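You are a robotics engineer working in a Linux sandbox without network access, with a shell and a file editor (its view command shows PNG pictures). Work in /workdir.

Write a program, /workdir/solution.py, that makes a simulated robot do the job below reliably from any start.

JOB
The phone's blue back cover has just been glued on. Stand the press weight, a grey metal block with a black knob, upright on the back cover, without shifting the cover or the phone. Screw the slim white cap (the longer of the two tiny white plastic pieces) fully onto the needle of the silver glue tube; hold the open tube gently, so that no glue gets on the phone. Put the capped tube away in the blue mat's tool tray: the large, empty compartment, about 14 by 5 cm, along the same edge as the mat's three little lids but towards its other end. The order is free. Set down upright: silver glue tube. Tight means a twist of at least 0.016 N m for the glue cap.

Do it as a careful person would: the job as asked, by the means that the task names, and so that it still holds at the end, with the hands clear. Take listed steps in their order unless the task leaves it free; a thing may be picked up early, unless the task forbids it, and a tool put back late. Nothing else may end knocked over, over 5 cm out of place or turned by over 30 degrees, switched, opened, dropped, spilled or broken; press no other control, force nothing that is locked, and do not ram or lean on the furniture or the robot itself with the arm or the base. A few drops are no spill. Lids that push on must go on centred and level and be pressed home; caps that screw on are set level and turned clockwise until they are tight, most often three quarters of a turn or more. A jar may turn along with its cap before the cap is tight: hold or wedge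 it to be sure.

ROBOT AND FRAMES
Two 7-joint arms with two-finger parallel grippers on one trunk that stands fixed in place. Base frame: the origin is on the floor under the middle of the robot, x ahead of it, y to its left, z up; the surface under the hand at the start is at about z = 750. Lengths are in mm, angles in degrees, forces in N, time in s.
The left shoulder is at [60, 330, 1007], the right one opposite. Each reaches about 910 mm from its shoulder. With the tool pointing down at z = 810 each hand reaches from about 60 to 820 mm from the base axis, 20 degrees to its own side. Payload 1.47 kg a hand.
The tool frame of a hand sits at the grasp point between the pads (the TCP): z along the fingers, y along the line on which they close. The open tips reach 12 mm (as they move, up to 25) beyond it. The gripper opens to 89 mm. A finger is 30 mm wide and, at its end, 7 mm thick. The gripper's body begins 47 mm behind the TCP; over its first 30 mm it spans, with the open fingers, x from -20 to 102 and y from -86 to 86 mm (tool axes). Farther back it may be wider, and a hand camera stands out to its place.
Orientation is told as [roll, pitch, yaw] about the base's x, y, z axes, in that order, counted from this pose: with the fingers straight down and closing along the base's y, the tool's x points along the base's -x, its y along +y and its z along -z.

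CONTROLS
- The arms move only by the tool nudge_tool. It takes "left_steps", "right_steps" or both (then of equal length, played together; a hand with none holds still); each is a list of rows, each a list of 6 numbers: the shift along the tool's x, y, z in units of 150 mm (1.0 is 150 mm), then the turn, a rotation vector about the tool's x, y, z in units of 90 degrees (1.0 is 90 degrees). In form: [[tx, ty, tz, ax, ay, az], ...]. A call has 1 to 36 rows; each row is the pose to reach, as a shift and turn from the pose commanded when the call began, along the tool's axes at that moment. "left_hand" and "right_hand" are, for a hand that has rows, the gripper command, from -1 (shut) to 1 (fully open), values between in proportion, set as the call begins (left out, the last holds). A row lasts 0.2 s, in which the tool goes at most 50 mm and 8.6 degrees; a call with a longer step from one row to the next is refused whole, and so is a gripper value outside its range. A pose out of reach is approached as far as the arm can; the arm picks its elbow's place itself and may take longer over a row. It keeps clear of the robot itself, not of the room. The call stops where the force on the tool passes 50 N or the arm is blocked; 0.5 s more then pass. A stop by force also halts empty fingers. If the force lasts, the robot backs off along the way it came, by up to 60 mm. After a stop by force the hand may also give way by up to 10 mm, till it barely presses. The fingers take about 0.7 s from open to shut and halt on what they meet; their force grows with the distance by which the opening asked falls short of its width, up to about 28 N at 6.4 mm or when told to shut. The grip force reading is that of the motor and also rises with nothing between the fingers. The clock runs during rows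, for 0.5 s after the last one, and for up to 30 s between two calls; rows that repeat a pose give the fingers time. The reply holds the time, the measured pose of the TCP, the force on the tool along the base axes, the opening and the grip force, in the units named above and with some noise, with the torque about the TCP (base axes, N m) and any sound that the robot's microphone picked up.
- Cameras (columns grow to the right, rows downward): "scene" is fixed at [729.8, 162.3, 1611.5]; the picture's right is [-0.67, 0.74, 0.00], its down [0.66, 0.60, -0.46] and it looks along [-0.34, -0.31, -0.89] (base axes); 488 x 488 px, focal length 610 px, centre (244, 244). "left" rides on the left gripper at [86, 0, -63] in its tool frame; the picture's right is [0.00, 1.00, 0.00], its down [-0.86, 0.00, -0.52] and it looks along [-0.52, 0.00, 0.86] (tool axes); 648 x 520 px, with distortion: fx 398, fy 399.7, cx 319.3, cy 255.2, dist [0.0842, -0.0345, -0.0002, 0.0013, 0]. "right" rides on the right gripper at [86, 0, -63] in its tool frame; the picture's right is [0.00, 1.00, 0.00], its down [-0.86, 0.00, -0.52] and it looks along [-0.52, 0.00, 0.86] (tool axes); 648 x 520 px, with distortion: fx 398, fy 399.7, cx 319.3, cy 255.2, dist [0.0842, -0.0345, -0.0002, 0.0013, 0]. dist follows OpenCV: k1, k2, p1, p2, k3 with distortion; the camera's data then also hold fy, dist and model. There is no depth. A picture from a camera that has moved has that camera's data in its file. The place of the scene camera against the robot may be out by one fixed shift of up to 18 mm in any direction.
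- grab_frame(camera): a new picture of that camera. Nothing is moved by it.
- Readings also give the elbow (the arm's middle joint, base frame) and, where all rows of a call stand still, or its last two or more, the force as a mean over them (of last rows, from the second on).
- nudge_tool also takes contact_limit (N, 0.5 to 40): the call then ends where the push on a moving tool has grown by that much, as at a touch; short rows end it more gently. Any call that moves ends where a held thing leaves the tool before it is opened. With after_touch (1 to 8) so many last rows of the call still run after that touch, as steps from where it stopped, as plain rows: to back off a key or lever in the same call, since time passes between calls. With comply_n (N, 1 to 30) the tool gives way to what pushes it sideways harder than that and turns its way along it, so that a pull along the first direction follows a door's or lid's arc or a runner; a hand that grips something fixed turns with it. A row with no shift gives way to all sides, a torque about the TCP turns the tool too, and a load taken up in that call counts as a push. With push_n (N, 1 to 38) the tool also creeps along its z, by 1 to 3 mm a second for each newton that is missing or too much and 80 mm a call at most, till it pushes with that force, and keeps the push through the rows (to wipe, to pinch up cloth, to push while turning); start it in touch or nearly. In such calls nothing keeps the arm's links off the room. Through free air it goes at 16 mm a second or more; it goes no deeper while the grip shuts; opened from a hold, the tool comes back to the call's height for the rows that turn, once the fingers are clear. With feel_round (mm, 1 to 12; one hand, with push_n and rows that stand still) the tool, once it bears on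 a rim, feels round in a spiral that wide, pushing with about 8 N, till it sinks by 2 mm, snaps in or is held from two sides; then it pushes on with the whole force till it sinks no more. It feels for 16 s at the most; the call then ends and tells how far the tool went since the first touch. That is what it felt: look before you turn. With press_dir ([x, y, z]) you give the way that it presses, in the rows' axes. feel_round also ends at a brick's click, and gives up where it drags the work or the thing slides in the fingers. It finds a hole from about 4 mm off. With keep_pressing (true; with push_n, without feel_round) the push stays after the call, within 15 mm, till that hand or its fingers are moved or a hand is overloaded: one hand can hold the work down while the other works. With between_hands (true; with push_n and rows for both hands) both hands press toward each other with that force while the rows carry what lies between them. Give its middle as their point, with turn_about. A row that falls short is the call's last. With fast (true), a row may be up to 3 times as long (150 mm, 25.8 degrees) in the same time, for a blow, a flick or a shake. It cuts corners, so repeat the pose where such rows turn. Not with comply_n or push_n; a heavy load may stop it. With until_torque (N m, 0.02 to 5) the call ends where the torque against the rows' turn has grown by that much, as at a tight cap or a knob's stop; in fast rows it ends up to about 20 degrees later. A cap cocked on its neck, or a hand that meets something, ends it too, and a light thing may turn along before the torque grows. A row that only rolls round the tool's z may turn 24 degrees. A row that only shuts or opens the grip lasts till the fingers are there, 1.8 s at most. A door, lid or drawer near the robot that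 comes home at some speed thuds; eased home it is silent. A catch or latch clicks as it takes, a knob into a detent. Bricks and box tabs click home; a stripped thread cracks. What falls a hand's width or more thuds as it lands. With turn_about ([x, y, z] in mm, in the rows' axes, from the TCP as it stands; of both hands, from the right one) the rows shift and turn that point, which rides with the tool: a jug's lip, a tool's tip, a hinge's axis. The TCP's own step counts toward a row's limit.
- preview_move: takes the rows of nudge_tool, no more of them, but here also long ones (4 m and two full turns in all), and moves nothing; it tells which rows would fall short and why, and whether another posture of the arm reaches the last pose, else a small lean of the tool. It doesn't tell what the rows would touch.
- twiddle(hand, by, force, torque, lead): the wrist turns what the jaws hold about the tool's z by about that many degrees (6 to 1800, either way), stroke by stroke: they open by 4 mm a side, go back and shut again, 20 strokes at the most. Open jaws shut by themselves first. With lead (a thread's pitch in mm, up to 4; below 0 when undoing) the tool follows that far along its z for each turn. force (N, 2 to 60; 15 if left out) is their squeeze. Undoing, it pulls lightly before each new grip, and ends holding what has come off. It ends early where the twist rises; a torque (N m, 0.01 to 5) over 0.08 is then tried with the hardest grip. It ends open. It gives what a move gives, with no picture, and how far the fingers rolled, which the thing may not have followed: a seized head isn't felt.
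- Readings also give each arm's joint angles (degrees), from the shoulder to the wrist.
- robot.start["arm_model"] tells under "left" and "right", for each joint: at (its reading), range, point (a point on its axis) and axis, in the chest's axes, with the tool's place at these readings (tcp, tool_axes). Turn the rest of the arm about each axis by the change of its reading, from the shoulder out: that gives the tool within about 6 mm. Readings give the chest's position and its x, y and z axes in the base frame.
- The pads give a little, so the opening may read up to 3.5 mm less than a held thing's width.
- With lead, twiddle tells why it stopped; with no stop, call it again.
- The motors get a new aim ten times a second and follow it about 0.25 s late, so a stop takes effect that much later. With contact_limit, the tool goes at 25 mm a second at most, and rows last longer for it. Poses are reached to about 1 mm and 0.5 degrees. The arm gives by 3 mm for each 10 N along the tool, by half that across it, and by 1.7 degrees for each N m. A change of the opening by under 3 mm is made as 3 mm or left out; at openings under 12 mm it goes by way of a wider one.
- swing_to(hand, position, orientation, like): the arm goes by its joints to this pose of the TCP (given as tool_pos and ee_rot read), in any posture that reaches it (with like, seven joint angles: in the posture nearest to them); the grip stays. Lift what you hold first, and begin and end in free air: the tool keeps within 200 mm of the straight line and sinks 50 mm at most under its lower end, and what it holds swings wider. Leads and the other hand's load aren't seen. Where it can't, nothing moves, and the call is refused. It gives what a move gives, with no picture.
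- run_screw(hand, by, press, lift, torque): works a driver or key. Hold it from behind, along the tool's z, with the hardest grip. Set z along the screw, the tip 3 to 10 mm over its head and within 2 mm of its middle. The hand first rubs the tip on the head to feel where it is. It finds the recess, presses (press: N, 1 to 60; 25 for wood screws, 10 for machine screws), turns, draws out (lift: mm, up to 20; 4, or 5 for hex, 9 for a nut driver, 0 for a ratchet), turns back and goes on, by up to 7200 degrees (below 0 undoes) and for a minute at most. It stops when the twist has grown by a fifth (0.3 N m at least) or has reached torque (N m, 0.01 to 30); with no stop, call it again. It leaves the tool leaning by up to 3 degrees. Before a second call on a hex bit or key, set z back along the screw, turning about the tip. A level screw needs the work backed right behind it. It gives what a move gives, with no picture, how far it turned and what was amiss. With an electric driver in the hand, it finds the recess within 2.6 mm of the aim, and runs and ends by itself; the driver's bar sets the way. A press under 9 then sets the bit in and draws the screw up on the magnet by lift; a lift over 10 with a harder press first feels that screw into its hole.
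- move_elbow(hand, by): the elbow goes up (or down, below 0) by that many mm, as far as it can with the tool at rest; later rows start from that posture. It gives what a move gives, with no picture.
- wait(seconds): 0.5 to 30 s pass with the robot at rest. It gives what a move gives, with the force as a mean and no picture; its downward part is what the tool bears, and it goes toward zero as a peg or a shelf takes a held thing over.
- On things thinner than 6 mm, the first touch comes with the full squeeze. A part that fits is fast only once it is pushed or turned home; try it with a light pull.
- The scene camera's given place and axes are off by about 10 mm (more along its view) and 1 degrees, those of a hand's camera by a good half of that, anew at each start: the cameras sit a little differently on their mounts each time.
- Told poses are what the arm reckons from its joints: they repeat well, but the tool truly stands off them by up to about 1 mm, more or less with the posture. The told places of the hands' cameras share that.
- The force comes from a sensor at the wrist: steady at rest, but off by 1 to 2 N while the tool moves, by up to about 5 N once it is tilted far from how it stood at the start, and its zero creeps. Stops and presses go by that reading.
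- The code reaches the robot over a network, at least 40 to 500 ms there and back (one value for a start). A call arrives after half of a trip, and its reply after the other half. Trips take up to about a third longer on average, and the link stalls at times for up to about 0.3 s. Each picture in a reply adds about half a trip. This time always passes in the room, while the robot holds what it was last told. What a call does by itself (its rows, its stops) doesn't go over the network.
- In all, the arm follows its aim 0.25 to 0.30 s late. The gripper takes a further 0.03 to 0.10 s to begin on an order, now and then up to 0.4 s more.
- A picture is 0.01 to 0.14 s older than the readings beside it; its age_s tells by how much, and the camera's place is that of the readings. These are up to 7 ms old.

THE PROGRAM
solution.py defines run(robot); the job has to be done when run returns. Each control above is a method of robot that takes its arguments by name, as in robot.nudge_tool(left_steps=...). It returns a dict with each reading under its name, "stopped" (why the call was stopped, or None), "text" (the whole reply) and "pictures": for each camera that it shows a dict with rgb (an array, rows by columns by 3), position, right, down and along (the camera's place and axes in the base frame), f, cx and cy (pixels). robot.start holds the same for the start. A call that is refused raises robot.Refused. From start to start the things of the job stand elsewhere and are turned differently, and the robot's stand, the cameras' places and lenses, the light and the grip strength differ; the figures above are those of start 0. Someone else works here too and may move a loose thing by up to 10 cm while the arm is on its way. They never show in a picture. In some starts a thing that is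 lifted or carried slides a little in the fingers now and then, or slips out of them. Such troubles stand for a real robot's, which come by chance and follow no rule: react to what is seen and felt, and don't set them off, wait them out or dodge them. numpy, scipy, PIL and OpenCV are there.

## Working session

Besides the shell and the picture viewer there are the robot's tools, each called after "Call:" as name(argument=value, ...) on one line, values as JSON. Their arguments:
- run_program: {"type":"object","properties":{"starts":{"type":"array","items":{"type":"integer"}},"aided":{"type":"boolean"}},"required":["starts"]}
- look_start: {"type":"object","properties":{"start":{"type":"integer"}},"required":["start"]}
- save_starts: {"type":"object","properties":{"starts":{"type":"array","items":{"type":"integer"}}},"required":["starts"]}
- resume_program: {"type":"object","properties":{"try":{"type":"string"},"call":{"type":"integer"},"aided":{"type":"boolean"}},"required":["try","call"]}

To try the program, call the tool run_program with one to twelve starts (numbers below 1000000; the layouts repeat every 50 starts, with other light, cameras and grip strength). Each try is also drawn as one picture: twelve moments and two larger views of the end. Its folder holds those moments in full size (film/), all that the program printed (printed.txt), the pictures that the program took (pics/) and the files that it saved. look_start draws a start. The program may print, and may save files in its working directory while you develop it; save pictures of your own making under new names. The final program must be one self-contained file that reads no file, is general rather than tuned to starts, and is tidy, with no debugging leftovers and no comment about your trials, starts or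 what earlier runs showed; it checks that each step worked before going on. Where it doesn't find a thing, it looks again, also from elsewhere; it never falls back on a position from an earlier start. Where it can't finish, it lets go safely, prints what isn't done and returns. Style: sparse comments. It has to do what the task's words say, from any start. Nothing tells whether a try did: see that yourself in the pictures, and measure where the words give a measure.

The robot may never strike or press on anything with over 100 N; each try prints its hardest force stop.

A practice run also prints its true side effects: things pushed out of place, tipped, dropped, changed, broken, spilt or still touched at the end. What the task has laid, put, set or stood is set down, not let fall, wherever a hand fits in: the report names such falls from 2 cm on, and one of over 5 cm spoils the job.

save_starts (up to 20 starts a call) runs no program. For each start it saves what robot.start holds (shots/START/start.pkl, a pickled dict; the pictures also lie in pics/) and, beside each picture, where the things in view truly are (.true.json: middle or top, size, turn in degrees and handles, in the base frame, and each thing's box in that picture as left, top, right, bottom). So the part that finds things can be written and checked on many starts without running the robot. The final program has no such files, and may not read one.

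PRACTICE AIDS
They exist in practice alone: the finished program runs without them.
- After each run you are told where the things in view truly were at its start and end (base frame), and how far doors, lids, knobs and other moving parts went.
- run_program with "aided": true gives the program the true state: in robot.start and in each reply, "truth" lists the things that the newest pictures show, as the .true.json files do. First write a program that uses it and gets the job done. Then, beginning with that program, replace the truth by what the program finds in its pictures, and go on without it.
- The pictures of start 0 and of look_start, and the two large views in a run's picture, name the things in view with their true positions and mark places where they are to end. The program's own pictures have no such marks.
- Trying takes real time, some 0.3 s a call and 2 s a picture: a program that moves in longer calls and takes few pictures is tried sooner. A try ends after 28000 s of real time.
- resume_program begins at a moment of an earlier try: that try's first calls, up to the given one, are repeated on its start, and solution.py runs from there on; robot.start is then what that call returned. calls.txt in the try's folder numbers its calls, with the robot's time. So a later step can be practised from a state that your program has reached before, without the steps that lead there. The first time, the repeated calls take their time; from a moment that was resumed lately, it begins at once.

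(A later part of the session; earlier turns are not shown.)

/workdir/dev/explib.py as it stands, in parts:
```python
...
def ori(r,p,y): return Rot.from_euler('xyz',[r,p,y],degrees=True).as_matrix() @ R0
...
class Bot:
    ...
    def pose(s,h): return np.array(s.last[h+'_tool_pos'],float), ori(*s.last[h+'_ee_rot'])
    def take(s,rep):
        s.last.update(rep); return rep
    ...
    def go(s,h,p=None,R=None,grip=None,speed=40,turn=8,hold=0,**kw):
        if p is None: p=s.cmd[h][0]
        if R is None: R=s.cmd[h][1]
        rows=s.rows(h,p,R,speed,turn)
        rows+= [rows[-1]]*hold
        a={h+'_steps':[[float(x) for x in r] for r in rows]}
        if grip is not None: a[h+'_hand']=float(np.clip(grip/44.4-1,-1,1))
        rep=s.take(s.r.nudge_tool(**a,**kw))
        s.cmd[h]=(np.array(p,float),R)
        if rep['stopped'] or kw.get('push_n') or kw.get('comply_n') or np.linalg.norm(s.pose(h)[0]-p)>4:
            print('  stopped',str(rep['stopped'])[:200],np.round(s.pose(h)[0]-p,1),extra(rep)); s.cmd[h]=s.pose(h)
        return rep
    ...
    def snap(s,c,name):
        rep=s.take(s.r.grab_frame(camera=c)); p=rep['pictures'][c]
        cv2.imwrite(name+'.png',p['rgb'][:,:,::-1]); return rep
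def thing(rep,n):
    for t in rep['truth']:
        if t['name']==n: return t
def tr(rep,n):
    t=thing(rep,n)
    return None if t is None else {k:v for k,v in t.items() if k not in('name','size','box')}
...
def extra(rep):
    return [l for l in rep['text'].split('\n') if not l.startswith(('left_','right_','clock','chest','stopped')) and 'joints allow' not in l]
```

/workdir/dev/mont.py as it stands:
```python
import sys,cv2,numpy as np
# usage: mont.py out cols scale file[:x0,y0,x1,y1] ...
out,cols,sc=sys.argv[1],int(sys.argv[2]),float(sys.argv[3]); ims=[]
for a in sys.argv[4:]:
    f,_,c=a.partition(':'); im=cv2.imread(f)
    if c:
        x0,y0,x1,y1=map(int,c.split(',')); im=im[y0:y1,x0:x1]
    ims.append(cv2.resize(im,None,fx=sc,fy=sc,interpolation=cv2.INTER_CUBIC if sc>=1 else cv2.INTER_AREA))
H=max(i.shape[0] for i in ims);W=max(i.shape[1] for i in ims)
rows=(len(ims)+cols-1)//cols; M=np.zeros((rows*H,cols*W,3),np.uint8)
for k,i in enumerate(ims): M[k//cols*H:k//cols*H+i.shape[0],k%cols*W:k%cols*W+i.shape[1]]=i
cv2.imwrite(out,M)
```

Call:
run_program(starts=[0], aided=true)

```text
start 0: the program ran to its end; ended at 297 s after 142 calls; force stops 0; side effects: none; picture: runs/008_start0/film.png
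truly, at the start (base frame, mm): press weight middle [718.0, -95.0, 776.0], turned 63.0 degrees; phone back cover middle [484.0, 25.0, 762.0], turned -90.0 degrees; glue tube middle [501.0, -112.0, 766.0], turned 171.0 degrees; mat tool tray top [622.0, -137.0, 753.0], turned -90.0 degrees; glue cap middle [483.0, 139.0, 757.0], turned -175.0 degrees; paste jar lid middle [423.0, 300.0, 769.0], turned -90.0 degrees; stained wipe middle [458.0, 271.0, 754.0], its own corners [[463.0, 239.0, 750.0], [457.0, 232.0, 751.0], [450.0, 239.0, 752.0], [450.0, 248.0, 753.0]], 31% lying open; solder paste jar middle [423.0, 300.0, 760.0], turned -90.0 degrees; holder thumb screw middle [546.0, 282.0, 772.0], turned to 0.0 degrees (shut 0.0, open 360.0); opened phone middle [484.0, 25.0, 757.0], turned -83.0 degrees; screwdriver swivel cap middle [455.0, -286.0, 759.0], turned to 0.0 degrees (shut 0.0, open 360.0); dispensing tip middle [593.0, 151.0, 756.0], turned -144.0 degrees; holder backstop middle [546.0, 282.0, 760.0], slid to 0.0 (shut 0.0, open 20.0); metal opening pick middle [585.0, 105.0, 755.0], turned -90.0 degrees; sensor ribbon middle [462.0, -18.0, 762.0]; precision screwdriver middle [520.0, -297.0, 757.0], turned 81.0 degrees
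truly, at the end (base frame, mm): press weight middle [718.0, -95.0, 776.0], turned 63.0 degrees; phone back cover middle [483.0, 27.0, 762.0], turned -91.0 degrees; glue tube middle [503.0, -112.0, 766.0], turned 170.0 degrees; mat tool tray top [623.0, -137.0, 753.0], turned -90.0 degrees; silicone repair mat middle [510.0, -31.0, 754.0], turned -90.0 degrees; sensor ribbon middle [462.0, -17.0, 762.0]; screwdriver swivel cap middle [455.0, -286.0, 759.0], turned to 0.0 degrees (shut 0.0, open 360.0); precision screwdriver middle [520.0, -297.0, 757.0], turned 81.0 degrees; opened phone middle [484.0, 26.0, 757.0], turned -82.0 degrees; paste jar lid middle [423.0, 300.0, 769.0], turned -90.0 degrees; solder paste jar middle [423.0, 300.0, 760.0], turned -90.0 degrees; stained wipe middle [458.0, 271.0, 754.0], its own corners [[463.0, 239.0, 750.0], [457.0, 232.0, 751.0], [450.0, 239.0, 752.0], [450.0, 248.0, 753.0]], 31% lying open; holder thumb screw middle [546.0, 282.0, 772.0], turned to 0.0 degrees (shut 0.0, open 360.0); plastic pry card middle [634.0, 3.0, 753.0], turned -90.0 degrees; yellow spudger middle [640.0, 4.0, 757.0], turned -90.0 degrees; holder backstop middle [546.0, 282.0, 760.0], slid to 0.0 (shut 0.0, open 20.0)
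truly, parts that move: holder thumb screw turns from 0 (shut) to 360 (open) degrees: 0 at the start, 0 to 0 on the way, 0 at the end; screwdriver swivel cap turns from 0 (shut) to 360 (open) degrees: 0 at the start, 0 to 0 on the way, 0 at the end; holder backstop slides from 0 (shut) to 20 (open) mm: 0 at the start, 0 to 0 on the way, 0 at the end; sprung holder jaw slides from 0 (shut) to 24 (open) mm: -0 at the start, -0 to -0 on the way, -0 at the end; stripper switch slides from 0 (shut) to 8 (open) mm: 0 at the start, 0 to 0 on the way, 0 at the end; holder side jaw slides from 0 (shut) to 16 (open) mm: 0 at the start, 0 to 0 on the way, 0 at the end; right mat lid turns from 0 (shut) to 150 (open) degrees: -0 at the start, -0 to -0 on the way, -0 at the end
hold 31.6 32.0 0.0 [0.1, 0.1, 0.1]
hold 31.2 31.2 1.0 [0.3, 0.5, 1.3]
hold 30.8 31.2 0.3 [0.2, 0.3, 0.3]
hold 30.4 31.2 1.0 [1.2, 1.3, 1.8]
hold 30.2 31.2 1.6 [2.2, 2.0, 1.7]
  stopped stopped in row 4 (right hand): the held thing left the tool; the commanded pose is now the measured one [-0.2 -0.3  0.2] []
hold 30.0 30.0 0.0 [0.0, 0.1, 0.1]
hold 29.8 30.0 0.0 [0.0, 0.0, 0.1]
hold 29.6 29.6 0.0 [0.4, 0.1, 0.3]
hold 29.4 29.6 0.1 [0.2, 0.1, 0.7]
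hold 29.2 29.6 0.4 [0.2, 0.6, 0.5]
  stopped None [-1.   2.   3.8] []
rear 25 cmd 34.0 34.8 3.0
  stopped None [ 1.  -1.7 -3.5] []
rear 20 cmd 23.0 25.6 7.7
rear 15 cmd 24.0 26.4 7.2
rear 10 cmd 25.0 27.6 6.2
rear 5 cmd 26.0 28.8 7.2
rear 0 cmd 27.0 29.6 7.1
rear -5 cmd 31.0 31.6 0.9
rear -10 cmd 32.0 32.8 0.7
rear -15 cmd 39.0 39.6 0.1
rear -20 cmd 43.0 43.6 0.0
rear -25 cmd 41.0 41.6 0.0
rear -30 cmd 45.0 45.6 0.0
rear -35 cmd 43.0 43.6 0.0
rear -40 cmd 47.0 47.6 0.0
rear -45 cmd 45.0 45.6 0.0
rear -50 cmd 49.0 49.6 0.0
```

```bash
cd /workdir/runs/008_start0; cat printed.txt; python3 ../../dev/mont.py ../../pics/m.png 5 2 $(for f in b*.png; do echo $f:230,180,390,340; done)
```

```text
hold 31.6 32.0 0.0 [0.1, 0.1, 0.1]
hold 31.2 31.2 1.0 [0.3, 0.5, 1.3]
hold 30.8 31.2 0.3 [0.2, 0.3, 0.3]
hold 30.4 31.2 1.0 [1.2, 1.3, 1.8]
hold 30.2 31.2 1.6 [2.2, 2.0, 1.7]
  stopped stopped in row 4 (right hand): the held thing left the tool; the commanded pose is now the measured one [-0.2 -0.3  0.2] []
hold 30.0 30.0 0.0 [0.0, 0.1, 0.1]
hold 29.8 30.0 0.0 [0.0, 0.0, 0.1]
hold 29.6 29.6 0.0 [0.4, 0.1, 0.3]
hold 29.4 29.6 0.1 [0.2, 0.1, 0.7]
hold 29.2 29.6 0.4 [0.2, 0.6, 0.5]
  stopped None [-1.   2.   3.8] []
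rear 25 cmd 34.0 34.8 3.0
  stopped None [ 1.  -1.7 -3.5] []
rear 20 cmd 23.0 25.6 7.7
rear 15 cmd 24.0 26.4 7.2
rear 10 cmd 25.0 27.6 6.2
rear 5 cmd 26.0 28.8 7.2
rear 0 cmd 27.0 29.6 7.1
rear -5 cmd 31.0 31.6 0.9
rear -10 cmd 32.0 32.8 0.7
rear -15 cmd 39.0 39.6 0.1
rear -20 cmd 43.0 43.6 0.0
rear -25 cmd 41.0 41.6 0.0
rear -30 cmd 45.0 45.6 0.0
rear -35 cmd 43.0 43.6 0.0
rear -40 cmd 47.0 47.6 0.0
rear -45 cmd 45.0 45.6 0.0
rear -50 cmd 49.0 49.6 0.0
```

View /workdir/pics/m.png

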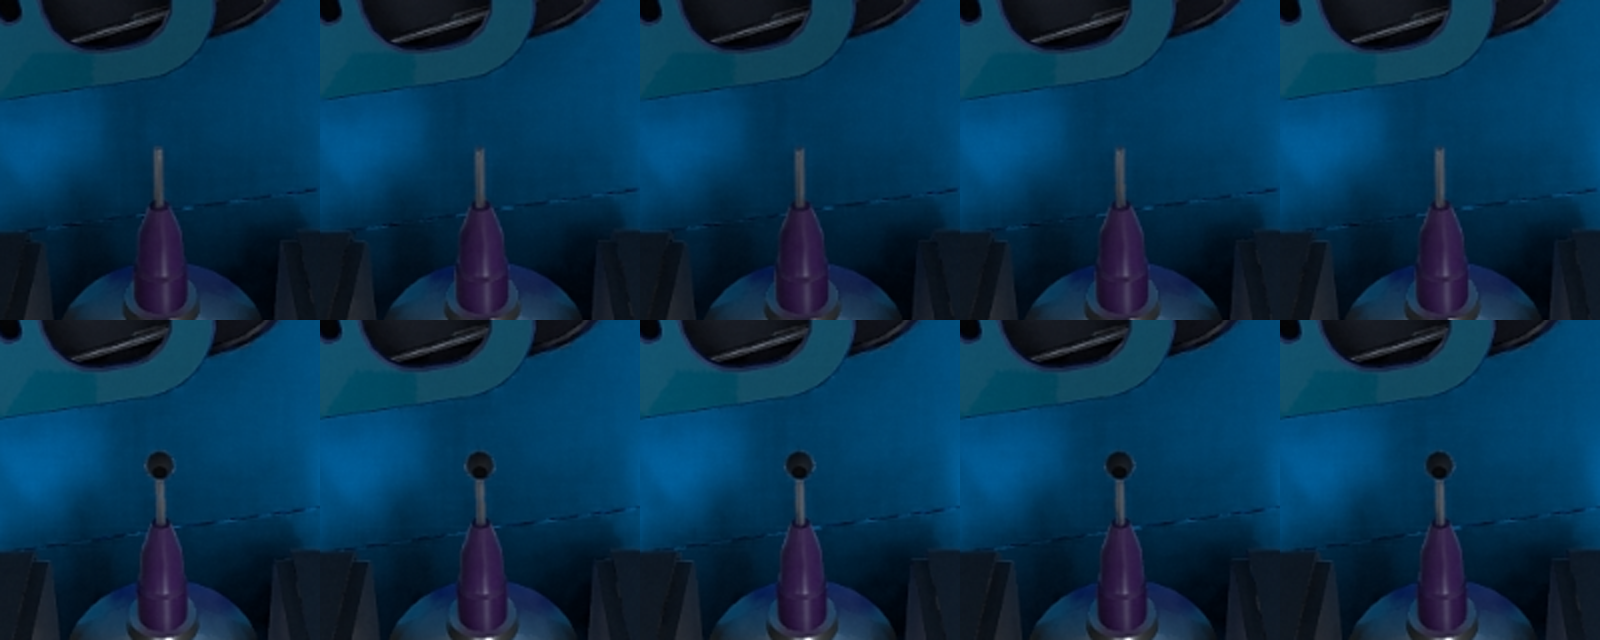

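```bash
cd /workdir; cat > dev/e5.py <<'E'
def run(robot):
    b=Bot(robot)
    b.go('left',[450,300,950])
    n=np.array([np.cos(np.radians(81)),np.sin(np.radians(81)),0]); c=np.array([501.5,-112,766.])
    R=ori(0,0,-99)
    P=c+n*(-45-15); P[2]=783
    b.go('right',P+[0,0,60],R,grip=56)
    b.go('right',P,speed=10)
    for w in (42.5,42,41.5,41,40.5,40,39,38,36,33):
        b.go('right',P,grip=50,hold=1); b.go('right',grip=w,hold=4); f0=b.last['right_finger_force']
        b.take(robot.wait(seconds=6)); z0=b.last['right_ft_force'][2]
        print('hold',w,b.last['right_width'],f0,b.last['right_finger_force']); rep=b.snap('right','b%03d'%(500-w*10))
        b.go('right',P+[0,0,10],speed=4,hold=2); print('   lift',b.last['right_ft_force'][2]-z0,b.last['right_ft_torque'],tr(b.last,'glue tube'))
        b.go('right',P,speed=4)
    b.go('right',grip=52,hold=1)
    b.go('right',P+[0,0,40]+n*40); b.snap('right','c')
E
cat dev/explib.py dev/e5.py > solution.py
```

```text
(no output)
```

Call:
run_program(starts=[0], aided=true)

```text
start 0: the program ran to its end; ended at 136 s after 66 calls; force stops 0; side effects: none; picture: runs/009_start0/film.png
truly, at the start (base frame, mm): press weight middle [718.0, -95.0, 776.0], turned 63.0 degrees; phone back cover middle [484.0, 25.0, 762.0], turned -90.0 degrees; glue tube middle [501.0, -112.0, 766.0], turned 171.0 degrees; mat tool tray top [622.0, -137.0, 753.0], turned -90.0 degrees; glue cap middle [483.0, 139.0, 757.0], turned -175.0 degrees; paste jar lid middle [423.0, 300.0, 769.0], turned -90.0 degrees; stained wipe middle [458.0, 271.0, 754.0], its own corners [[463.0, 239.0, 750.0], [457.0, 232.0, 751.0], [450.0, 239.0, 752.0], [450.0, 248.0, 753.0]], 31% lying open; solder paste jar middle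 [423.0, 300.0, 760.0], turned -90.0 degrees; holder thumb screw middle [546.0, 282.0, 772.0], turned to 0.0 degrees (shut 0.0, open 360.0); opened phone middle [484.0, 25.0, 757.0], turned -83.0 degrees; screwdriver swivel cap middle [455.0, -286.0, 759.0], turned to 0.0 degrees (shut 0.0, open 360.0); dispensing tip middle [593.0, 151.0, 756.0], turned -144.0 degrees; holder backstop middle [546.0, 282.0, 760.0], slid to 0.0 (shut 0.0, open 20.0); metal opening pick middle [585.0, 105.0, 755.0], turned -90.0 degrees; sensor ribbon middle [462.0, -18.0, 762.0]; precision screwdriver middle [520.0, -297.0, 757.0], turned 81.0 degrees
truly, at the end (base frame, mm): press weight middle [718.0, -95.0, 776.0], turned 63.0 degrees; phone back cover middle [484.0, 25.0, 762.0], turned -90.0 degrees; glue tube middle [499.0, -105.0, 766.0], turned -166.0 degrees; mat tool tray top [623.0, -137.0, 753.0], turned -90.0 degrees; silicone repair mat middle [510.0, -31.0, 754.0], turned -90.0 degrees; sensor ribbon middle [462.0, -18.0, 762.0]; opened phone middle [484.0, 25.0, 757.0], turned -83.0 degrees; screwdriver swivel cap middle [455.0, -286.0, 759.0], turned to 0.0 degrees (shut 0.0, open 360.0); precision screwdriver middle [520.0, -297.0, 757.0], turned 81.0 degrees; paste jar lid middle [423.0, 300.0, 769.0], turned -90.0 degrees; solder paste jar middle [423.0, 300.0, 760.0], turned -90.0 degrees; stained wipe middle [458.0, 271.0, 754.0], its own corners [[463.0, 239.0, 750.0], [457.0, 232.0, 751.0], [450.0, 239.0, 752.0], [450.0, 248.0, 753.0]], 31% lying open; holder thumb screw middle [546.0, 282.0, 772.0], turned to 0.0 degrees (shut 0.0, open 360.0); plastic pry card middle [634.0, 3.0, 753.0], turned -90.0 degrees; yellow spudger middle [640.0, 3.0, 757.0],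 turned -90.0 degrees; holder backstop middle [546.0, 282.0, 760.0], slid to 0.0 (shut 0.0, open 20.0)
truly, parts that move: holder thumb screw turns from 0 (shut) to 360 (open) degrees: 0 at the start, 0 to 0 on the way, 0 at the end; screwdriver swivel cap turns from 0 (shut) to 360 (open) degrees: 0 at the start, 0 to 0 on the way, 0 at the end; holder backstop slides from 0 (shut) to 20 (open) mm: 0 at the start, 0 to 0 on the way, 0 at the end; sprung holder jaw slides from 0 (shut) to 24 (open) mm: -0 at the start, -0 to -0 on the way, -0 at the end; stripper switch slides from 0 (shut) to 8 (open) mm: 0 at the start, 0 to 0 on the way, 0 at the end; holder side jaw slides from 0 (shut) to 16 (open) mm: 0 at the start, 0 to 0 on the way, 0 at the end
hold 42.5 42.8 0.1 0.1
   lift 0.0 [0.02, -0.01, 0.0] {'centre': [501.0, -112.0, 766.0], 'yaw': 171.0, 'tilt': 90, 'foot_top_z': [753.0, 780.0]}
hold 42 42.0 0.5 0.1
   lift 0.3 [-0.01, 0.0, 0.0] {'centre': [501.0, -112.0, 766.0], 'yaw': 171.0, 'tilt': 90, 'foot_top_z': [753.0, 780.0]}
hold 41.5 41.6 0.9 1.0
   lift -0.2 [-0.02, -0.02, 0.0] {'centre': [502.0, -112.0, 770.0], 'yaw': 171.0, 'tilt': 98, 'foot_top_z': [748.0, 791.0]}
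hold 41 41.6 0.7 0.3
   lift -0.4 [0.03, 0.0, -0.01] {'centre': [503.0, -112.0, 769.0], 'yaw': 170.0, 'tilt': 97, 'foot_top_z': [749.0, 789.0]}
hold 40.5 40.8 0.7 0.1
   lift -2.3 [0.0, -0.03, 0.0] {'centre': [503.0, -113.0, 766.0], 'yaw': 170.0, 'tilt': 90, 'foot_top_z': [753.0, 780.0]}
  stopped None [ 0.6 -0.7  4.1] []
hold 40 39.6 0.3 0.1
  stopped None [-0.9  0.8 -4.2] []
   lift -0.9 [-0.03, 0.01, -0.01] {'centre': [503.0, -112.0, 766.0], 'yaw': 170.0, 'tilt': 90, 'foot_top_z': [753.0, 780.0]}
  stopped None [0.1 0.5 4.3] []
hold 39 38.8 0.1 0.1
  stopped None [ 0.1 -0.9 -4.2] []
   lift -1.0 [0.0, -0.03, 0.0] {'centre': [503.0, -113.0, 766.0], 'yaw': 170.0, 'tilt': 90, 'foot_top_z': [753.0, 780.0]}
  stopped None [ 0.4 -0.2  4.9] []
hold 38 38.0 0.3 0.5
  stopped None [-0.2  0.7 -4.9] []
   lift -0.29999999999999993 [-0.02, -0.01, -0.01] {'centre': [503.0, -112.0, 766.0], 'yaw': 170.0, 'tilt': 90, 'foot_top_z': [753.0, 780.0]}
  stopped None [0.3 0.8 4.3] []
  stopped None [-0.3 -0.9 -4.3] []
hold 36 36.4 0.0 0.1
   lift 0.0 [0.02, 0.0, 0.0] {'centre': [499.0, -105.0, 766.0], 'yaw': -166.0, 'tilt': 90, 'foot_top_z': [753.0, 780.0]}
hold 33 33.6 0.1 0.1
   lift -0.2 [0.0, 0.0, 0.0] {'centre': [499.0, -105.0, 766.0], 'yaw': -166.0, 'tilt': 90, 'foot_top_z': [753.0, 780.0]}
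```

```bash
cd /workdir/runs/009_start0; python3 ../../dev/mont.py ../../pics/m.png 6 1.2 $(for f in b*.png c.png; do echo $f:180,0,450,420; done)
```

```text
(no output)
```

View /workdir/pics/m.png

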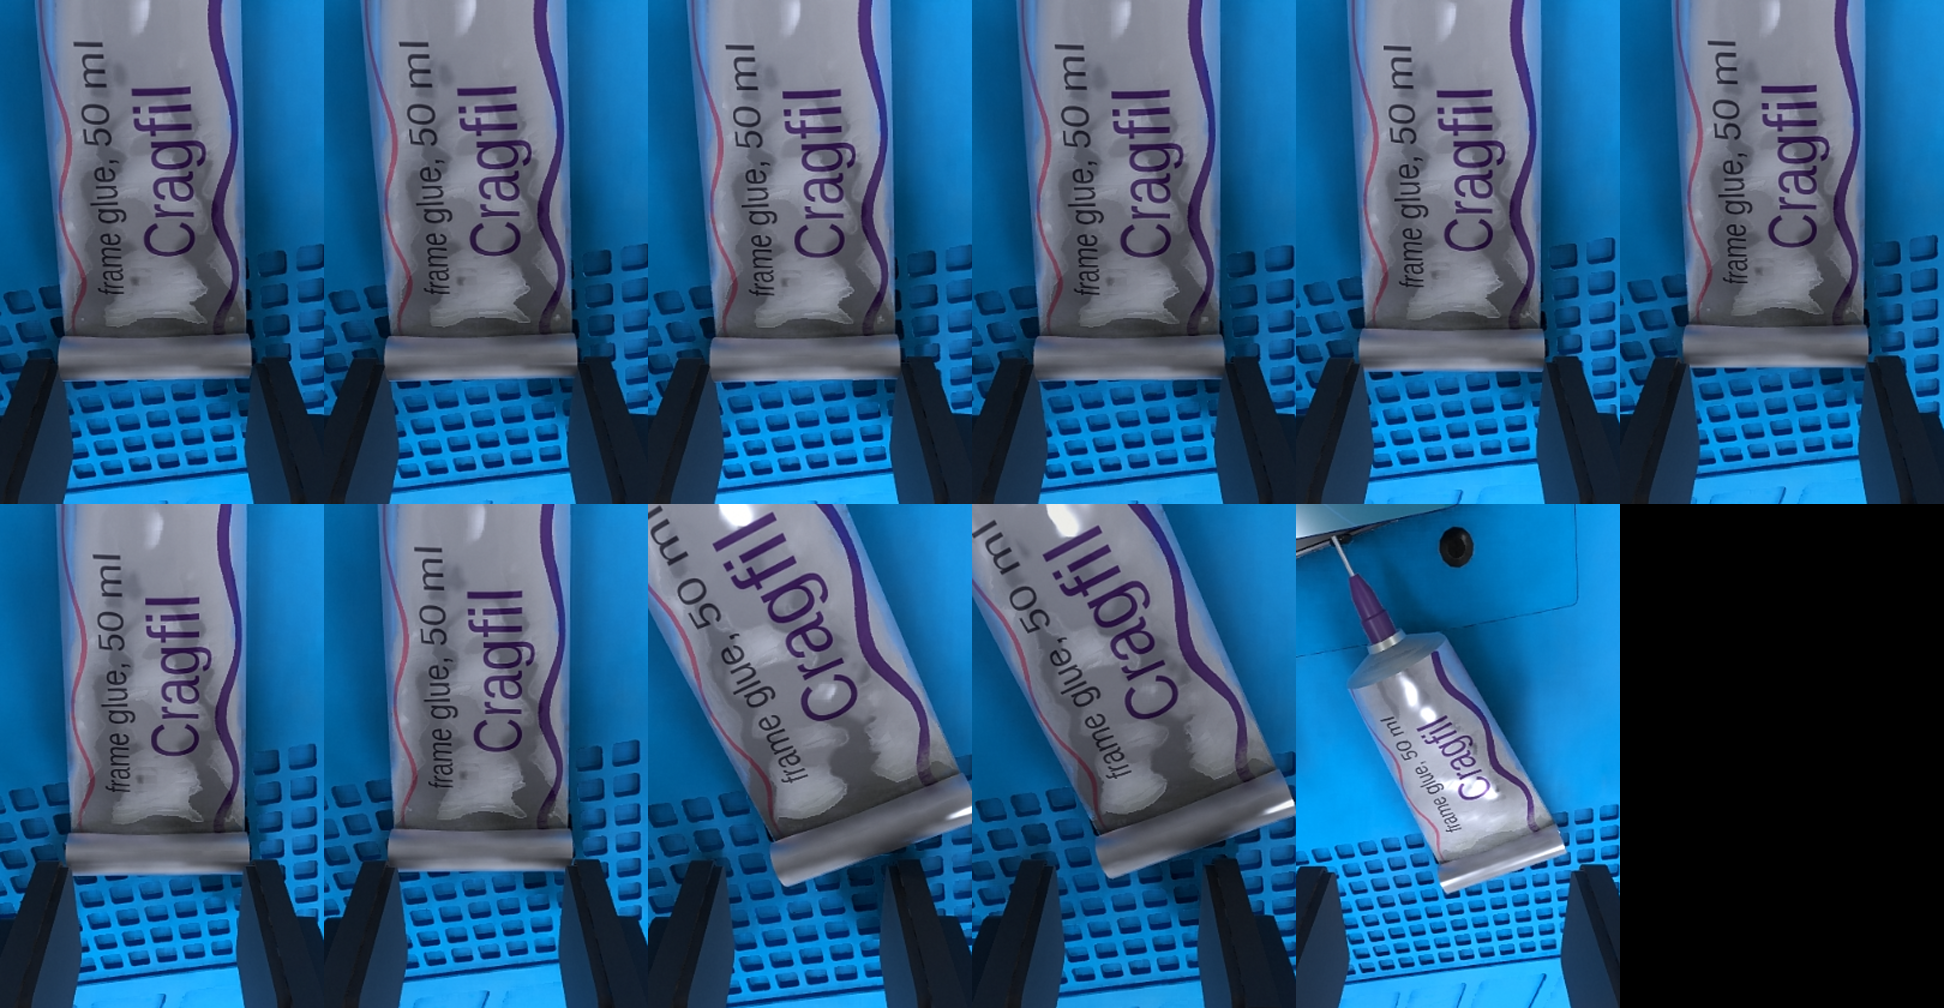

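```bash
cd /workdir; python3 - <<'E'
s=open('dev/explib.py').read()
s=s.replace("""        if rep['stopped'] or kw.get('push_n') or kw.get('comply_n') or np.linalg.norm(s.pose(h)[0]-p)>4:
""","""        if not rep['stopped'] and np.linalg.norm(s.pose(h)[0]-p)>2.5: print('  short',np.round(s.pose(h)[0]-p,1),extra(rep))
        if rep['stopped'] or kw.get('push_n') or kw.get('comply_n') or np.linalg.norm(s.pose(h)[0]-p)>10:
""")
s+='''
def tube_axes(t):
    a=np.radians(t['yaw']); return np.array(t['centre']), np.array([np.sin(a),-np.cos(a),0])
'''
open('dev/explib.py','w').write(s)
E
cat > dev/e6.py <<'E'
def run(robot):
    b=Bot(robot)
    b.go('left',[450,300,950])
    c,n=tube_axes(thing(robot.start,'glue tube')); c[0]+=0.5
    R=ori(0,-20,-99)
    P=c+n*15; P[2]=783
    b.go('right',P+[0,0,60],R,grip=50)
    b.go('right',P,speed=10)
    for w in np.arange(32.4,29.1,-0.3):
        b.go('right',grip=37,hold=2); rep=b.go('right',grip=w,hold=4); f0=b.last['right_finger_force']; w0=b.last['right_width']
        b.go('right',P+[0,0,25],ori(0,-5,-99),speed=8,turn=5); t=tr(b.last,'glue tube')
        b.take(robot.wait(seconds=8))
        print('hold %.1f'%w,w0,b.last['right_width'],f0,b.last['right_finger_force'],t['centre'],t['tilt'],tr(b.last,'glue tube')['centre'],tr(b.last,'glue tube')['tilt'],b.last['right_ft_force']); 
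        b.go('right',P,R,speed=8,turn=5)
        b.snap('right','b%03d'%round(400-w*10))
    b.go('right',grip=52,hold=1)
    b.go('right',P+[0,0,40])
E
cat dev/explib.py dev/e6.py > solution.py
```

```text
(no output)
```

Call:
run_program(starts=[0,2,8], aided=true)

```text
start 0: the program ran to its end; ended at 171 s after 71 calls; force stops 0; side effects: none; picture: runs/010_start0/film.png
truly, at the start (base frame, mm): press weight middle [718.0, -95.0, 776.0], turned 63.0 degrees; phone back cover middle [484.0, 25.0, 762.0], turned -90.0 degrees; glue tube middle [501.0, -112.0, 766.0], turned 171.0 degrees; mat tool tray top [622.0, -137.0, 753.0], turned -90.0 degrees; glue cap middle [483.0, 139.0, 757.0], turned -175.0 degrees; paste jar lid middle [423.0, 300.0, 769.0], turned -90.0 degrees; stained wipe middle [458.0, 271.0, 754.0], its own corners [[463.0, 239.0, 750.0], [457.0, 232.0, 751.0], [450.0, 239.0, 752.0], [450.0, 248.0, 753.0]], 31% lying open; solder paste jar middle [423.0, 300.0, 760.0], turned -90.0 degrees; holder thumb screw middle [546.0, 282.0, 772.0], turned to 0.0 degrees (shut 0.0, open 360.0); opened phone middle [484.0, 25.0, 757.0], turned -83.0 degrees; screwdriver swivel cap middle [455.0, -286.0, 759.0], turned to 0.0 degrees (shut 0.0, open 360.0); dispensing tip middle [593.0, 151.0, 756.0], turned -144.0 degrees; holder backstop middle [546.0, 282.0, 760.0], slid to 0.0 (shut 0.0, open 20.0); metal opening pick middle [585.0, 105.0, 755.0], turned -90.0 degrees; sensor ribbon middle [462.0, -18.0, 762.0]; precision screwdriver middle [520.0, -297.0, 757.0], turned 81.0 degrees
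truly, at the end (base frame, mm): press weight middle [718.0, -95.0, 776.0], turned 63.0 degrees; phone back cover middle [484.0, 25.0, 762.0], turned -90.0 degrees; glue tube middle [503.0, -106.0, 766.0], turned 170.0 degrees; mat tool tray top [622.0, -137.0, 753.0], turned -90.0 degrees; silicone repair mat middle [510.0, -31.0, 754.0], turned -90.0 degrees; sensor ribbon middle [462.0, -18.0, 762.0]; opened phone middle [484.0, 25.0, 757.0], turned -83.0 degrees; plastic pry card middle [634.0, 3.0, 753.0], turned -90.0 degrees; paste jar lid middle [423.0, 300.0, 769.0], turned -90.0 degrees; yellow spudger middle [640.0, 3.0, 757.0], turned -90.0 degrees; solder paste jar middle [423.0, 300.0, 760.0], turned -90.0 degrees; stained wipe middle [458.0, 271.0, 754.0], its own corners [[463.0, 239.0, 750.0], [457.0, 232.0, 751.0], [450.0, 239.0, 752.0], [450.0, 248.0, 753.0]], 31% lying open; holder thumb screw middle [546.0, 282.0, 772.0], turned to 0.0 degrees (shut 0.0, open 360.0); screwdriver swivel cap middle [455.0, -286.0, 759.0], turned to 0.0 degrees (shut 0.0, open 360.0); precision screwdriver middle [520.0, -297.0, 757.0], turned 81.0 degrees; holder backstop middle [546.0, 282.0, 760.0], slid to 0.0 (shut 0.0, open 20.0)
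truly, parts that move: holder thumb screw turns from 0 (shut) to 360 (open) degrees: 0 at the start, 0 to 0 on the way, 0 at the end; screwdriver swivel cap turns from 0 (shut) to 360 (open) degrees: 0 at the start, 0 to 0 on the way, 0 at the end; holder backstop slides from 0 (shut) to 20 (open) mm: 0 at the start, 0 to 0 on the way, 0 at the end; sprung holder jaw slides from 0 (shut) to 24 (open) mm: -0 at the start, -0 to -0 on the way, -0 at the end; stripper switch slides from 0 (shut) to 8 (open) mm: 0 at the start, 0 to 0 on the way, 0 at the end; holder side jaw slides from 0 (shut) to 16 (open) mm: 0 at the start, 0 to 0 on the way, 0 at the end
hold 32.4 32.0 32.0 0.0 0.0 [501.0, -112.0, 766.0] 90 [501.0, -112.0, 766.0] 90 [0.0, 0.0, 0.2]
hold 32.1 32.0 32.0 0.1 0.1 [501.0, -112.0, 766.0] 90 [501.0, -112.0, 766.0] 90 [0.0, 0.0, -0.2]
hold 31.8 32.0 32.0 0.0 0.0 [502.0, -112.0, 766.0] 90 [502.0, -112.0, 766.0] 90 [0.0, 0.0, 0.0]
hold 31.5 32.0 32.0 0.1 0.1 [501.0, -112.0, 766.0] 90 [501.0, -112.0, 766.0] 90 [0.2, 0.0, -0.1]
hold 31.2 31.6 30.8 0.7 0.0 [502.0, -111.0, 766.0] 90 [502.0, -111.0, 766.0] 90 [0.0, 0.0, 0.0]
hold 30.9 31.6 31.2 1.2 0.1 [501.0, -111.0, 766.0] 90 [501.0, -111.0, 766.0] 90 [0.0, 0.1, 0.0]
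hold 30.6 31.2 30.4 1.9 0.1 [503.0, -106.0, 766.0] 90 [503.0, -106.0, 766.0] 90 [0.1, 0.2, -0.2]
hold 30.3 32.0 32.0 3.5 3.7 [504.0, -102.0, 790.0] 75 [504.0, -102.0, 790.0] 75 [0.1, 0.1, -0.5]
hold 30.0 31.6 31.6 4.6 4.9 [504.0, -102.0, 790.0] 75 [504.0, -102.0, 790.0] 75 [-0.1, 0.1, -0.6]
hold 29.7 31.6 31.6 5.4 5.0 [504.0, -102.0, 789.0] 75 [504.0, -102.0, 789.0] 75 [0.1, 0.0, -0.4]
hold 29.4 31.6 31.6 5.7 5.4 [503.0, -101.0, 789.0] 75 [504.0, -102.0, 789.0] 75 [-0.2, 0.1, -0.4]

start 2: the program ran to its end; ended at 178 s after 71 calls; force stops 0; side effects: the machine was left at fault (glue overflow phone); picture: runs/010_start2/film.png
truly, at the start (base frame, mm): press weight middle [659.0, -167.0, 776.0], turned -76.0 degrees; phone back cover middle [434.0, 25.0, 762.0], turned -90.0 degrees; glue tube middle [451.0, -112.0, 766.0], turned 171.0 degrees; mat tool tray top [572.0, -137.0, 753.0], turned -90.0 degrees; screwdriver swivel cap middle [405.0, -286.0, 759.0], turned to 0.0 degrees (shut 0.0, open 360.0); precision screwdriver middle [470.0, -297.0, 757.0], turned 81.0 degrees; glue cap middle [433.0, 139.0, 757.0], turned -175.0 degrees; sensor ribbon middle [412.0, -18.0, 762.0]; dispensing tip middle [543.0, 151.0, 756.0], turned -144.0 degrees; silicone repair mat middle [460.0, -31.0, 754.0], turned -90.0 degrees; metal opening pick middle [535.0, 105.0, 755.0], turned -90.0 degrees; holder thumb screw middle [496.0, 282.0, 772.0], turned to 0.0 degrees (shut 0.0, open 360.0); opened phone middle [434.0, 25.0, 757.0], turned -83.0 degrees; stained wipe middle [408.0, 271.0, 754.0], its own corners [[413.0, 239.0, 750.0], [407.0, 232.0, 751.0], [400.0, 239.0, 752.0], [400.0, 248.0, 753.0]], 31% lying open; left mat lid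 middle [585.0, 158.0, 759.0], turned to -0.0 degrees (shut 0.0, open 150.0); middle mat lid middle [585.0, 116.0, 759.0], turned to -0.0 degrees (shut 0.0, open 150.0)
truly, at the end (base frame, mm): press weight middle [659.0, -167.0, 776.0], turned -76.0 degrees; phone back cover middle [434.0, 25.0, 762.0], turned -90.0 degrees; glue tube middle [453.0, -103.0, 766.0], turned 171.0 degrees; mat tool tray top [572.0, -137.0, 753.0], turned -90.0 degrees; silicone repair mat middle [460.0, -31.0, 754.0], turned -90.0 degrees; sensor ribbon middle [412.0, -18.0, 762.0]; opened phone middle [434.0, 25.0, 757.0], turned -83.0 degrees; plastic pry card middle [584.0, 3.0, 753.0], turned -90.0 degrees; yellow spudger middle [590.0, 3.0, 757.0], turned -90.0 degrees; holder thumb screw middle [496.0, 282.0, 772.0], turned to 0.0 degrees (shut 0.0, open 360.0); paste jar lid middle [373.0, 300.0, 769.0], turned -90.0 degrees; holder backstop middle [496.0, 282.0, 760.0], slid to 0.0 (shut 0.0, open 20.0); stained wipe middle [408.0, 271.0, 754.0], its own corners [[413.0, 239.0, 750.0], [407.0, 232.0, 751.0], [400.0, 239.0, 752.0], [400.0, 248.0, 753.0]], 31% lying open; screwdriver swivel cap middle [405.0, -286.0, 759.0], turned to 0.0 degrees (shut 0.0, open 360.0); solder paste jar middle [373.0, 300.0, 760.0], turned -90.0 degrees; precision screwdriver middle [470.0, -297.0, 757.0], turned 81.0 degrees
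truly, parts that move: screwdriver swivel cap turns from 0 (shut) to 360 (open) degrees: 0 at the start, 0 to 0 on the way, 0 at the end; holder thumb screw turns from 0 (shut) to 360 (open) degrees: 0 at the start, 0 to 0 on the way, 0 at the end; left mat lid turns from 0 (shut) to 150 (open) degrees: -0 at the start, -0 to -0 on the way, -0 at the end; middle mat lid turns from 0 (shut) to 150 (open) degrees: -0 at the start, -0 to -0 on the way, -0 at the end; holder backstop slides from 0 (shut) to 20 (open) mm: 0 at the start, 0 to 0 on the way, 0 at the end; sprung holder jaw slides from 0 (shut) to 24 (open) mm: -0 at the start, -0 to -0 on the way, -0 at the end; stripper switch slides from 0 (shut) to 8 (open) mm: 0 at the start, 0 to 0 on the way, 0 at the end; holder side jaw slides from 0 (shut) to 16 (open) mm: 0 at the start, 0 to 0 on the way, 0 at the end
hold 32.4 32.3 31.9 0.4 0.1 [451.0, -112.0, 766.0] 90 [451.0, -112.0, 766.0] 90 [0.1, -0.4, -0.1]
hold 32.1 31.9 31.9 0.1 0.0 [451.0, -112.0, 766.0] 90 [451.0, -112.0, 766.0] 90 [-0.2, -0.2, -0.5]
hold 31.8 31.9 31.9 0.1 0.1 [451.0, -112.0, 766.0] 90 [451.0, -112.0, 766.0] 90 [0.2, -0.3, -0.5]
hold 31.5 31.9 31.3 1.1 0.1 [453.0, -103.0, 766.0] 90 [453.0, -103.0, 766.0] 90 [-0.1, 0.1, -0.2]
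hold 31.2 32.8 32.8 3.6 3.9 [454.0, -98.0, 790.0] 75 [454.0, -98.0, 790.0] 75 [0.0, 0.0, -0.7]
hold 30.9 32.3 32.3 6.1 5.5 [454.0, -98.0, 790.0] 75 [454.0, -98.0, 790.0] 75 [-0.1, -0.2, -0.9]
hold 30.6 32.3 32.3 6.0 5.5 [453.0, -98.0, 790.0] 76 [454.0, -98.0, 790.0] 76 [-0.2, -0.3, -0.9]
hold 30.3 32.3 32.3 6.3 5.3 [454.0, -98.0, 791.0] 75 [454.0, -98.0, 790.0] 75 [0.1, -0.2, -1.0]
hold 30.0 32.3 32.3 7.3 7.4 [454.0, -98.0, 791.0] 75 [454.0, -98.0, 791.0] 75 [0.0, -0.1, -1.0]
hold 29.7 32.3 32.3 8.2 7.6 [454.0, -99.0, 791.0] 75 [454.0, -98.0, 791.0] 75 [0.2, 0.0, -0.8]
hold 29.4 32.3 32.3 8.0 7.8 [453.0, -98.0, 791.0] 75 [454.0, -98.0, 791.0] 75 [0.2, -0.1, -0.8]

start 8: the program ran to its end; ended at 178 s after 71 calls; force stops 0; side effects: none; picture: runs/010_start8/film.png
truly, at the start (base frame, mm): press weight middle [718.0, -151.0, 776.0], turned -103.0 degrees; phone back cover middle [484.0, -25.0, 762.0], turned -90.0 degrees; glue tube middle [501.0, -162.0, 766.0], turned 171.0 degrees; mat tool tray top [622.0, -187.0, 753.0], turned -90.0 degrees; screwdriver swivel cap middle [455.0, -336.0, 759.0], turned to 0.0 degrees (shut 0.0, open 360.0); precision screwdriver middle [520.0, -347.0, 757.0], turned 81.0 degrees; glue cap middle [483.0, 89.0, 757.0], turned -175.0 degrees; opened phone middle [484.0, -25.0, 757.0], turned -83.0 degrees; sensor ribbon middle [462.0, -68.0, 762.0]; metal opening pick middle [585.0, 55.0, 755.0], turned -90.0 degrees; dispensing tip middle [593.0, 101.0, 756.0], turned -144.0 degrees; stained wipe middle [458.0, 221.0, 754.0], its own corners [[463.0, 189.0, 750.0], [457.0, 182.0, 751.0], [450.0, 189.0, 752.0], [450.0, 198.0, 753.0]], 31% lying open; holder thumb screw middle [546.0, 232.0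, 772.0], turned to 0.0 degrees (shut 0.0, open 360.0); paste jar lid middle [423.0, 250.0, 769.0], turned -90.0 degrees; silicone repair mat middle [510.0, -81.0, 754.0], turned -90.0 degrees; middle mat lid middle [635.0, 66.0, 759.0], turned to -0.0 degrees (shut 0.0, open 150.0)
truly, at the end (base frame, mm): press weight middle [718.0, -151.0, 776.0], turned -103.0 degrees; phone back cover middle [484.0, -25.0, 762.0], turned -90.0 degrees; glue tube middle [501.0, -161.0, 766.0], turned 172.0 degrees; mat tool tray top [622.0, -187.0, 753.0], turned -90.0 degrees; silicone repair mat middle [510.0, -81.0, 754.0], turned -90.0 degrees; sensor ribbon middle [462.0, -68.0, 762.0]; opened phone middle [484.0, -25.0, 757.0], turned -83.0 degrees; plastic pry card middle [634.0, -47.0, 753.0], turned -90.0 degrees; yellow spudger middle [640.0, -47.0, 757.0], turned -90.0 degrees; paste jar lid middle [423.0, 250.0, 769.0], turned -90.0 degrees; solder paste jar middle [423.0, 250.0, 760.0], turned -90.0 degrees; screwdriver swivel cap middle [455.0, -336.0, 759.0], turned to 0.0 degrees (shut 0.0, open 360.0); precision screwdriver middle [520.0, -347.0, 757.0], turned 81.0 degrees; stained wipe middle [458.0, 221.0, 754.0], its own corners [[463.0, 189.0, 750.0], [457.0, 182.0, 751.0], [450.0, 189.0, 752.0], [450.0, 198.0, 753.0]], 31% lying open; holder thumb screw middle [546.0, 232.0, 772.0], turned to 0.0 degrees (shut 0.0, open 360.0); holder backstop middle [546.0, 232.0, 760.0], slid to 0.0 (shut 0.0, open 20.0)
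truly, parts that move: screwdriver swivel cap turns from 0 (shut) to 360 (open) degrees: 0 at the start, 0 to 0 on the way, 0 at the end; holder thumb screw turns from 0 (shut) to 360 (open) degrees: 0 at the start, 0 to 0 on the way, 0 at the end; middle mat lid turns from 0 (shut) to 150 (open) degrees: -0 at the start, -0 to -0 on the way, -0 at the end; holder backstop slides from 0 (shut) to 20 (open) mm: 0 at the start, 0 to 0 on the way, 0 at the end; stripper switch slides from 0 (shut) to 8 (open) mm: 0 at the start, 0 to 0 on the way, 0 at the end; sprung holder jaw slides from 0 (shut) to 24 (open) mm: -0 at the start, -0 to -0 on the way, -0 at the end; temperature dial turns from 0 (shut) to 240 (open) degrees: 0 at the start, 0 to 0 on the way, 0 at the end; right mat lid turns from 0 (shut) to 150 (open) degrees: -0 at the start, -0 to -0 on the way, -0 at the end
hold 32.4 32.3 32.0 0.8 0.2 [501.0, -161.0, 766.0] 90 [501.0, -161.0, 766.0] 90 [-0.3, -0.1, -0.1]
hold 32.1 32.3 32.0 0.4 0.1 [501.0, -161.0, 766.0] 90 [501.0, -161.0, 766.0] 90 [-0.3, 0.2, 0.7]
hold 31.8 32.3 32.0 0.2 0.1 [501.0, -162.0, 766.0] 90 [501.0, -162.0, 766.0] 90 [-0.3, -0.5, 0.1]
hold 31.5 31.7 31.4 1.2 0.0 [502.0, -160.0, 766.0] 90 [502.0, -160.0, 766.0] 90 [-0.2, -0.2, 0.6]
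hold 31.2 32.0 31.7 2.3 2.9 [502.0, -156.0, 788.0] 75 [502.0, -156.0, 788.0] 75 [0.0, -0.3, -0.5]
hold 30.9 31.7 31.7 2.3 2.9 [501.0, -156.0, 788.0] 75 [502.0, -156.0, 788.0] 75 [0.0, -0.5, -0.6]
hold 30.6 31.7 31.7 2.5 2.5 [502.0, -156.0, 788.0] 76 [502.0, -156.0, 788.0] 76 [-0.3, -0.4, 0.0]
hold 30.3 31.7 31.7 2.7 2.7 [502.0, -156.0, 788.0] 75 [502.0, -156.0, 788.0] 75 [-0.6, -0.2, -0.1]
hold 30.0 31.7 31.7 2.5 3.4 [502.0, -157.0, 788.0] 75 [502.0, -157.0, 788.0] 75 [0.2, -0.2, -0.2]
hold 29.7 31.7 31.7 4.1 4.7 [502.0, -156.0, 788.0] 75 [502.0, -156.0, 788.0] 75 [-0.5, -0.2, -0.2]
hold 29.4 31.7 31.7 5.4 4.9 [502.0, -157.0, 788.0] 75 [502.0, -157.0, 788.0] 75 [-0.1, -0.2, -0.8]
```

```bash
cd /workdir/runs; ls; python3 ../dev/mont.py ../pics/m.png 12 1.3 $(for f in 010*/b*.png 011*/b*.png 012*/b*.png; do echo $f:255,200,375,380; done)
```

```text
004_start0
005_start0
006_start0
007_start0
008_start0
009_start0
010_start0
010_start2
010_start8[ WARN:0@0.206] global loadsave.cpp:275 findDecoder imread_('011*/b*.png'): can't open/read file: check file path/integrity
Traceback (most recent call last):
  File "/workdir/runs/../dev/mont.py", line 7, in <module>
    x0,y0,x1,y1=map(int,c.split(',')); im=im[y0:y1,x0:x1]
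                                          ~~^^^^^^^^^^^^^
TypeError: 'NoneType' object is not subscriptable
```

View /workdir/pics/m.png

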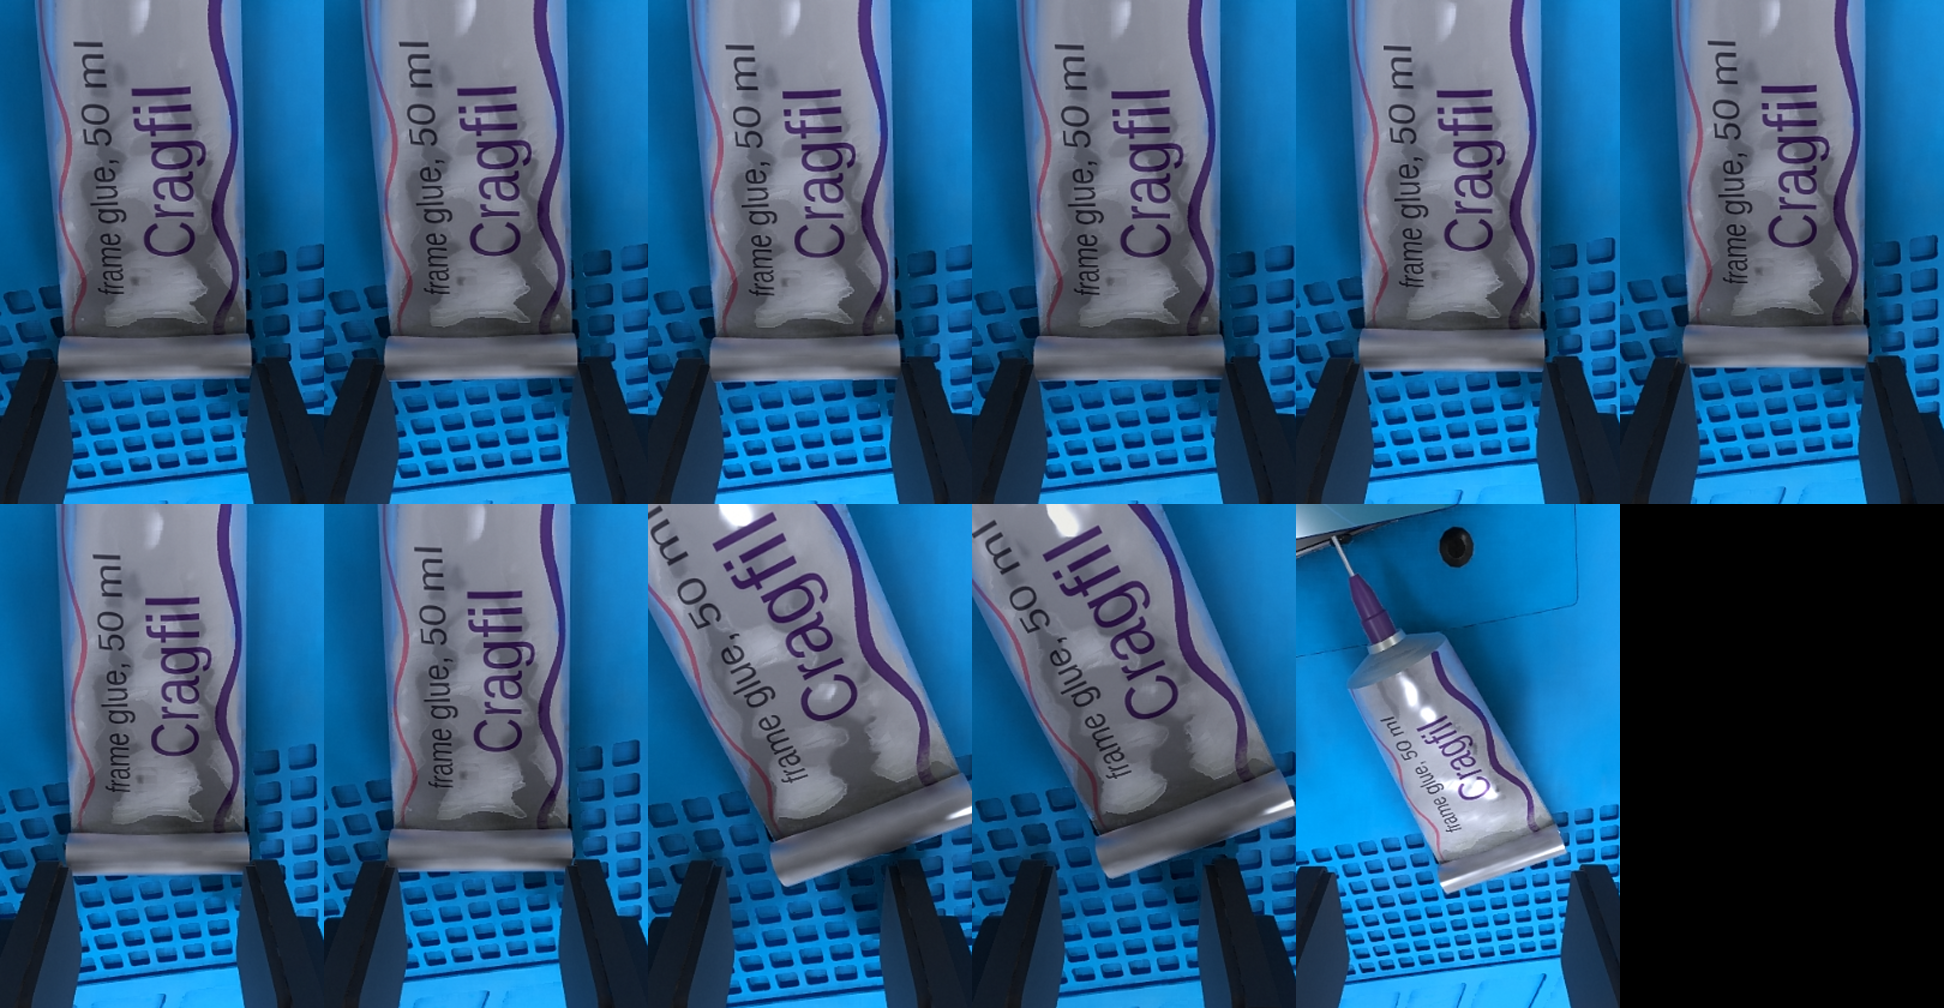

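```bash
cd /workdir/runs; python3 ../dev/mont.py ../pics/m.png 11 1.1 $(for f in 010*/b*.png; do echo $f:255,200,375,380; done)
```

```text
(no output)
```

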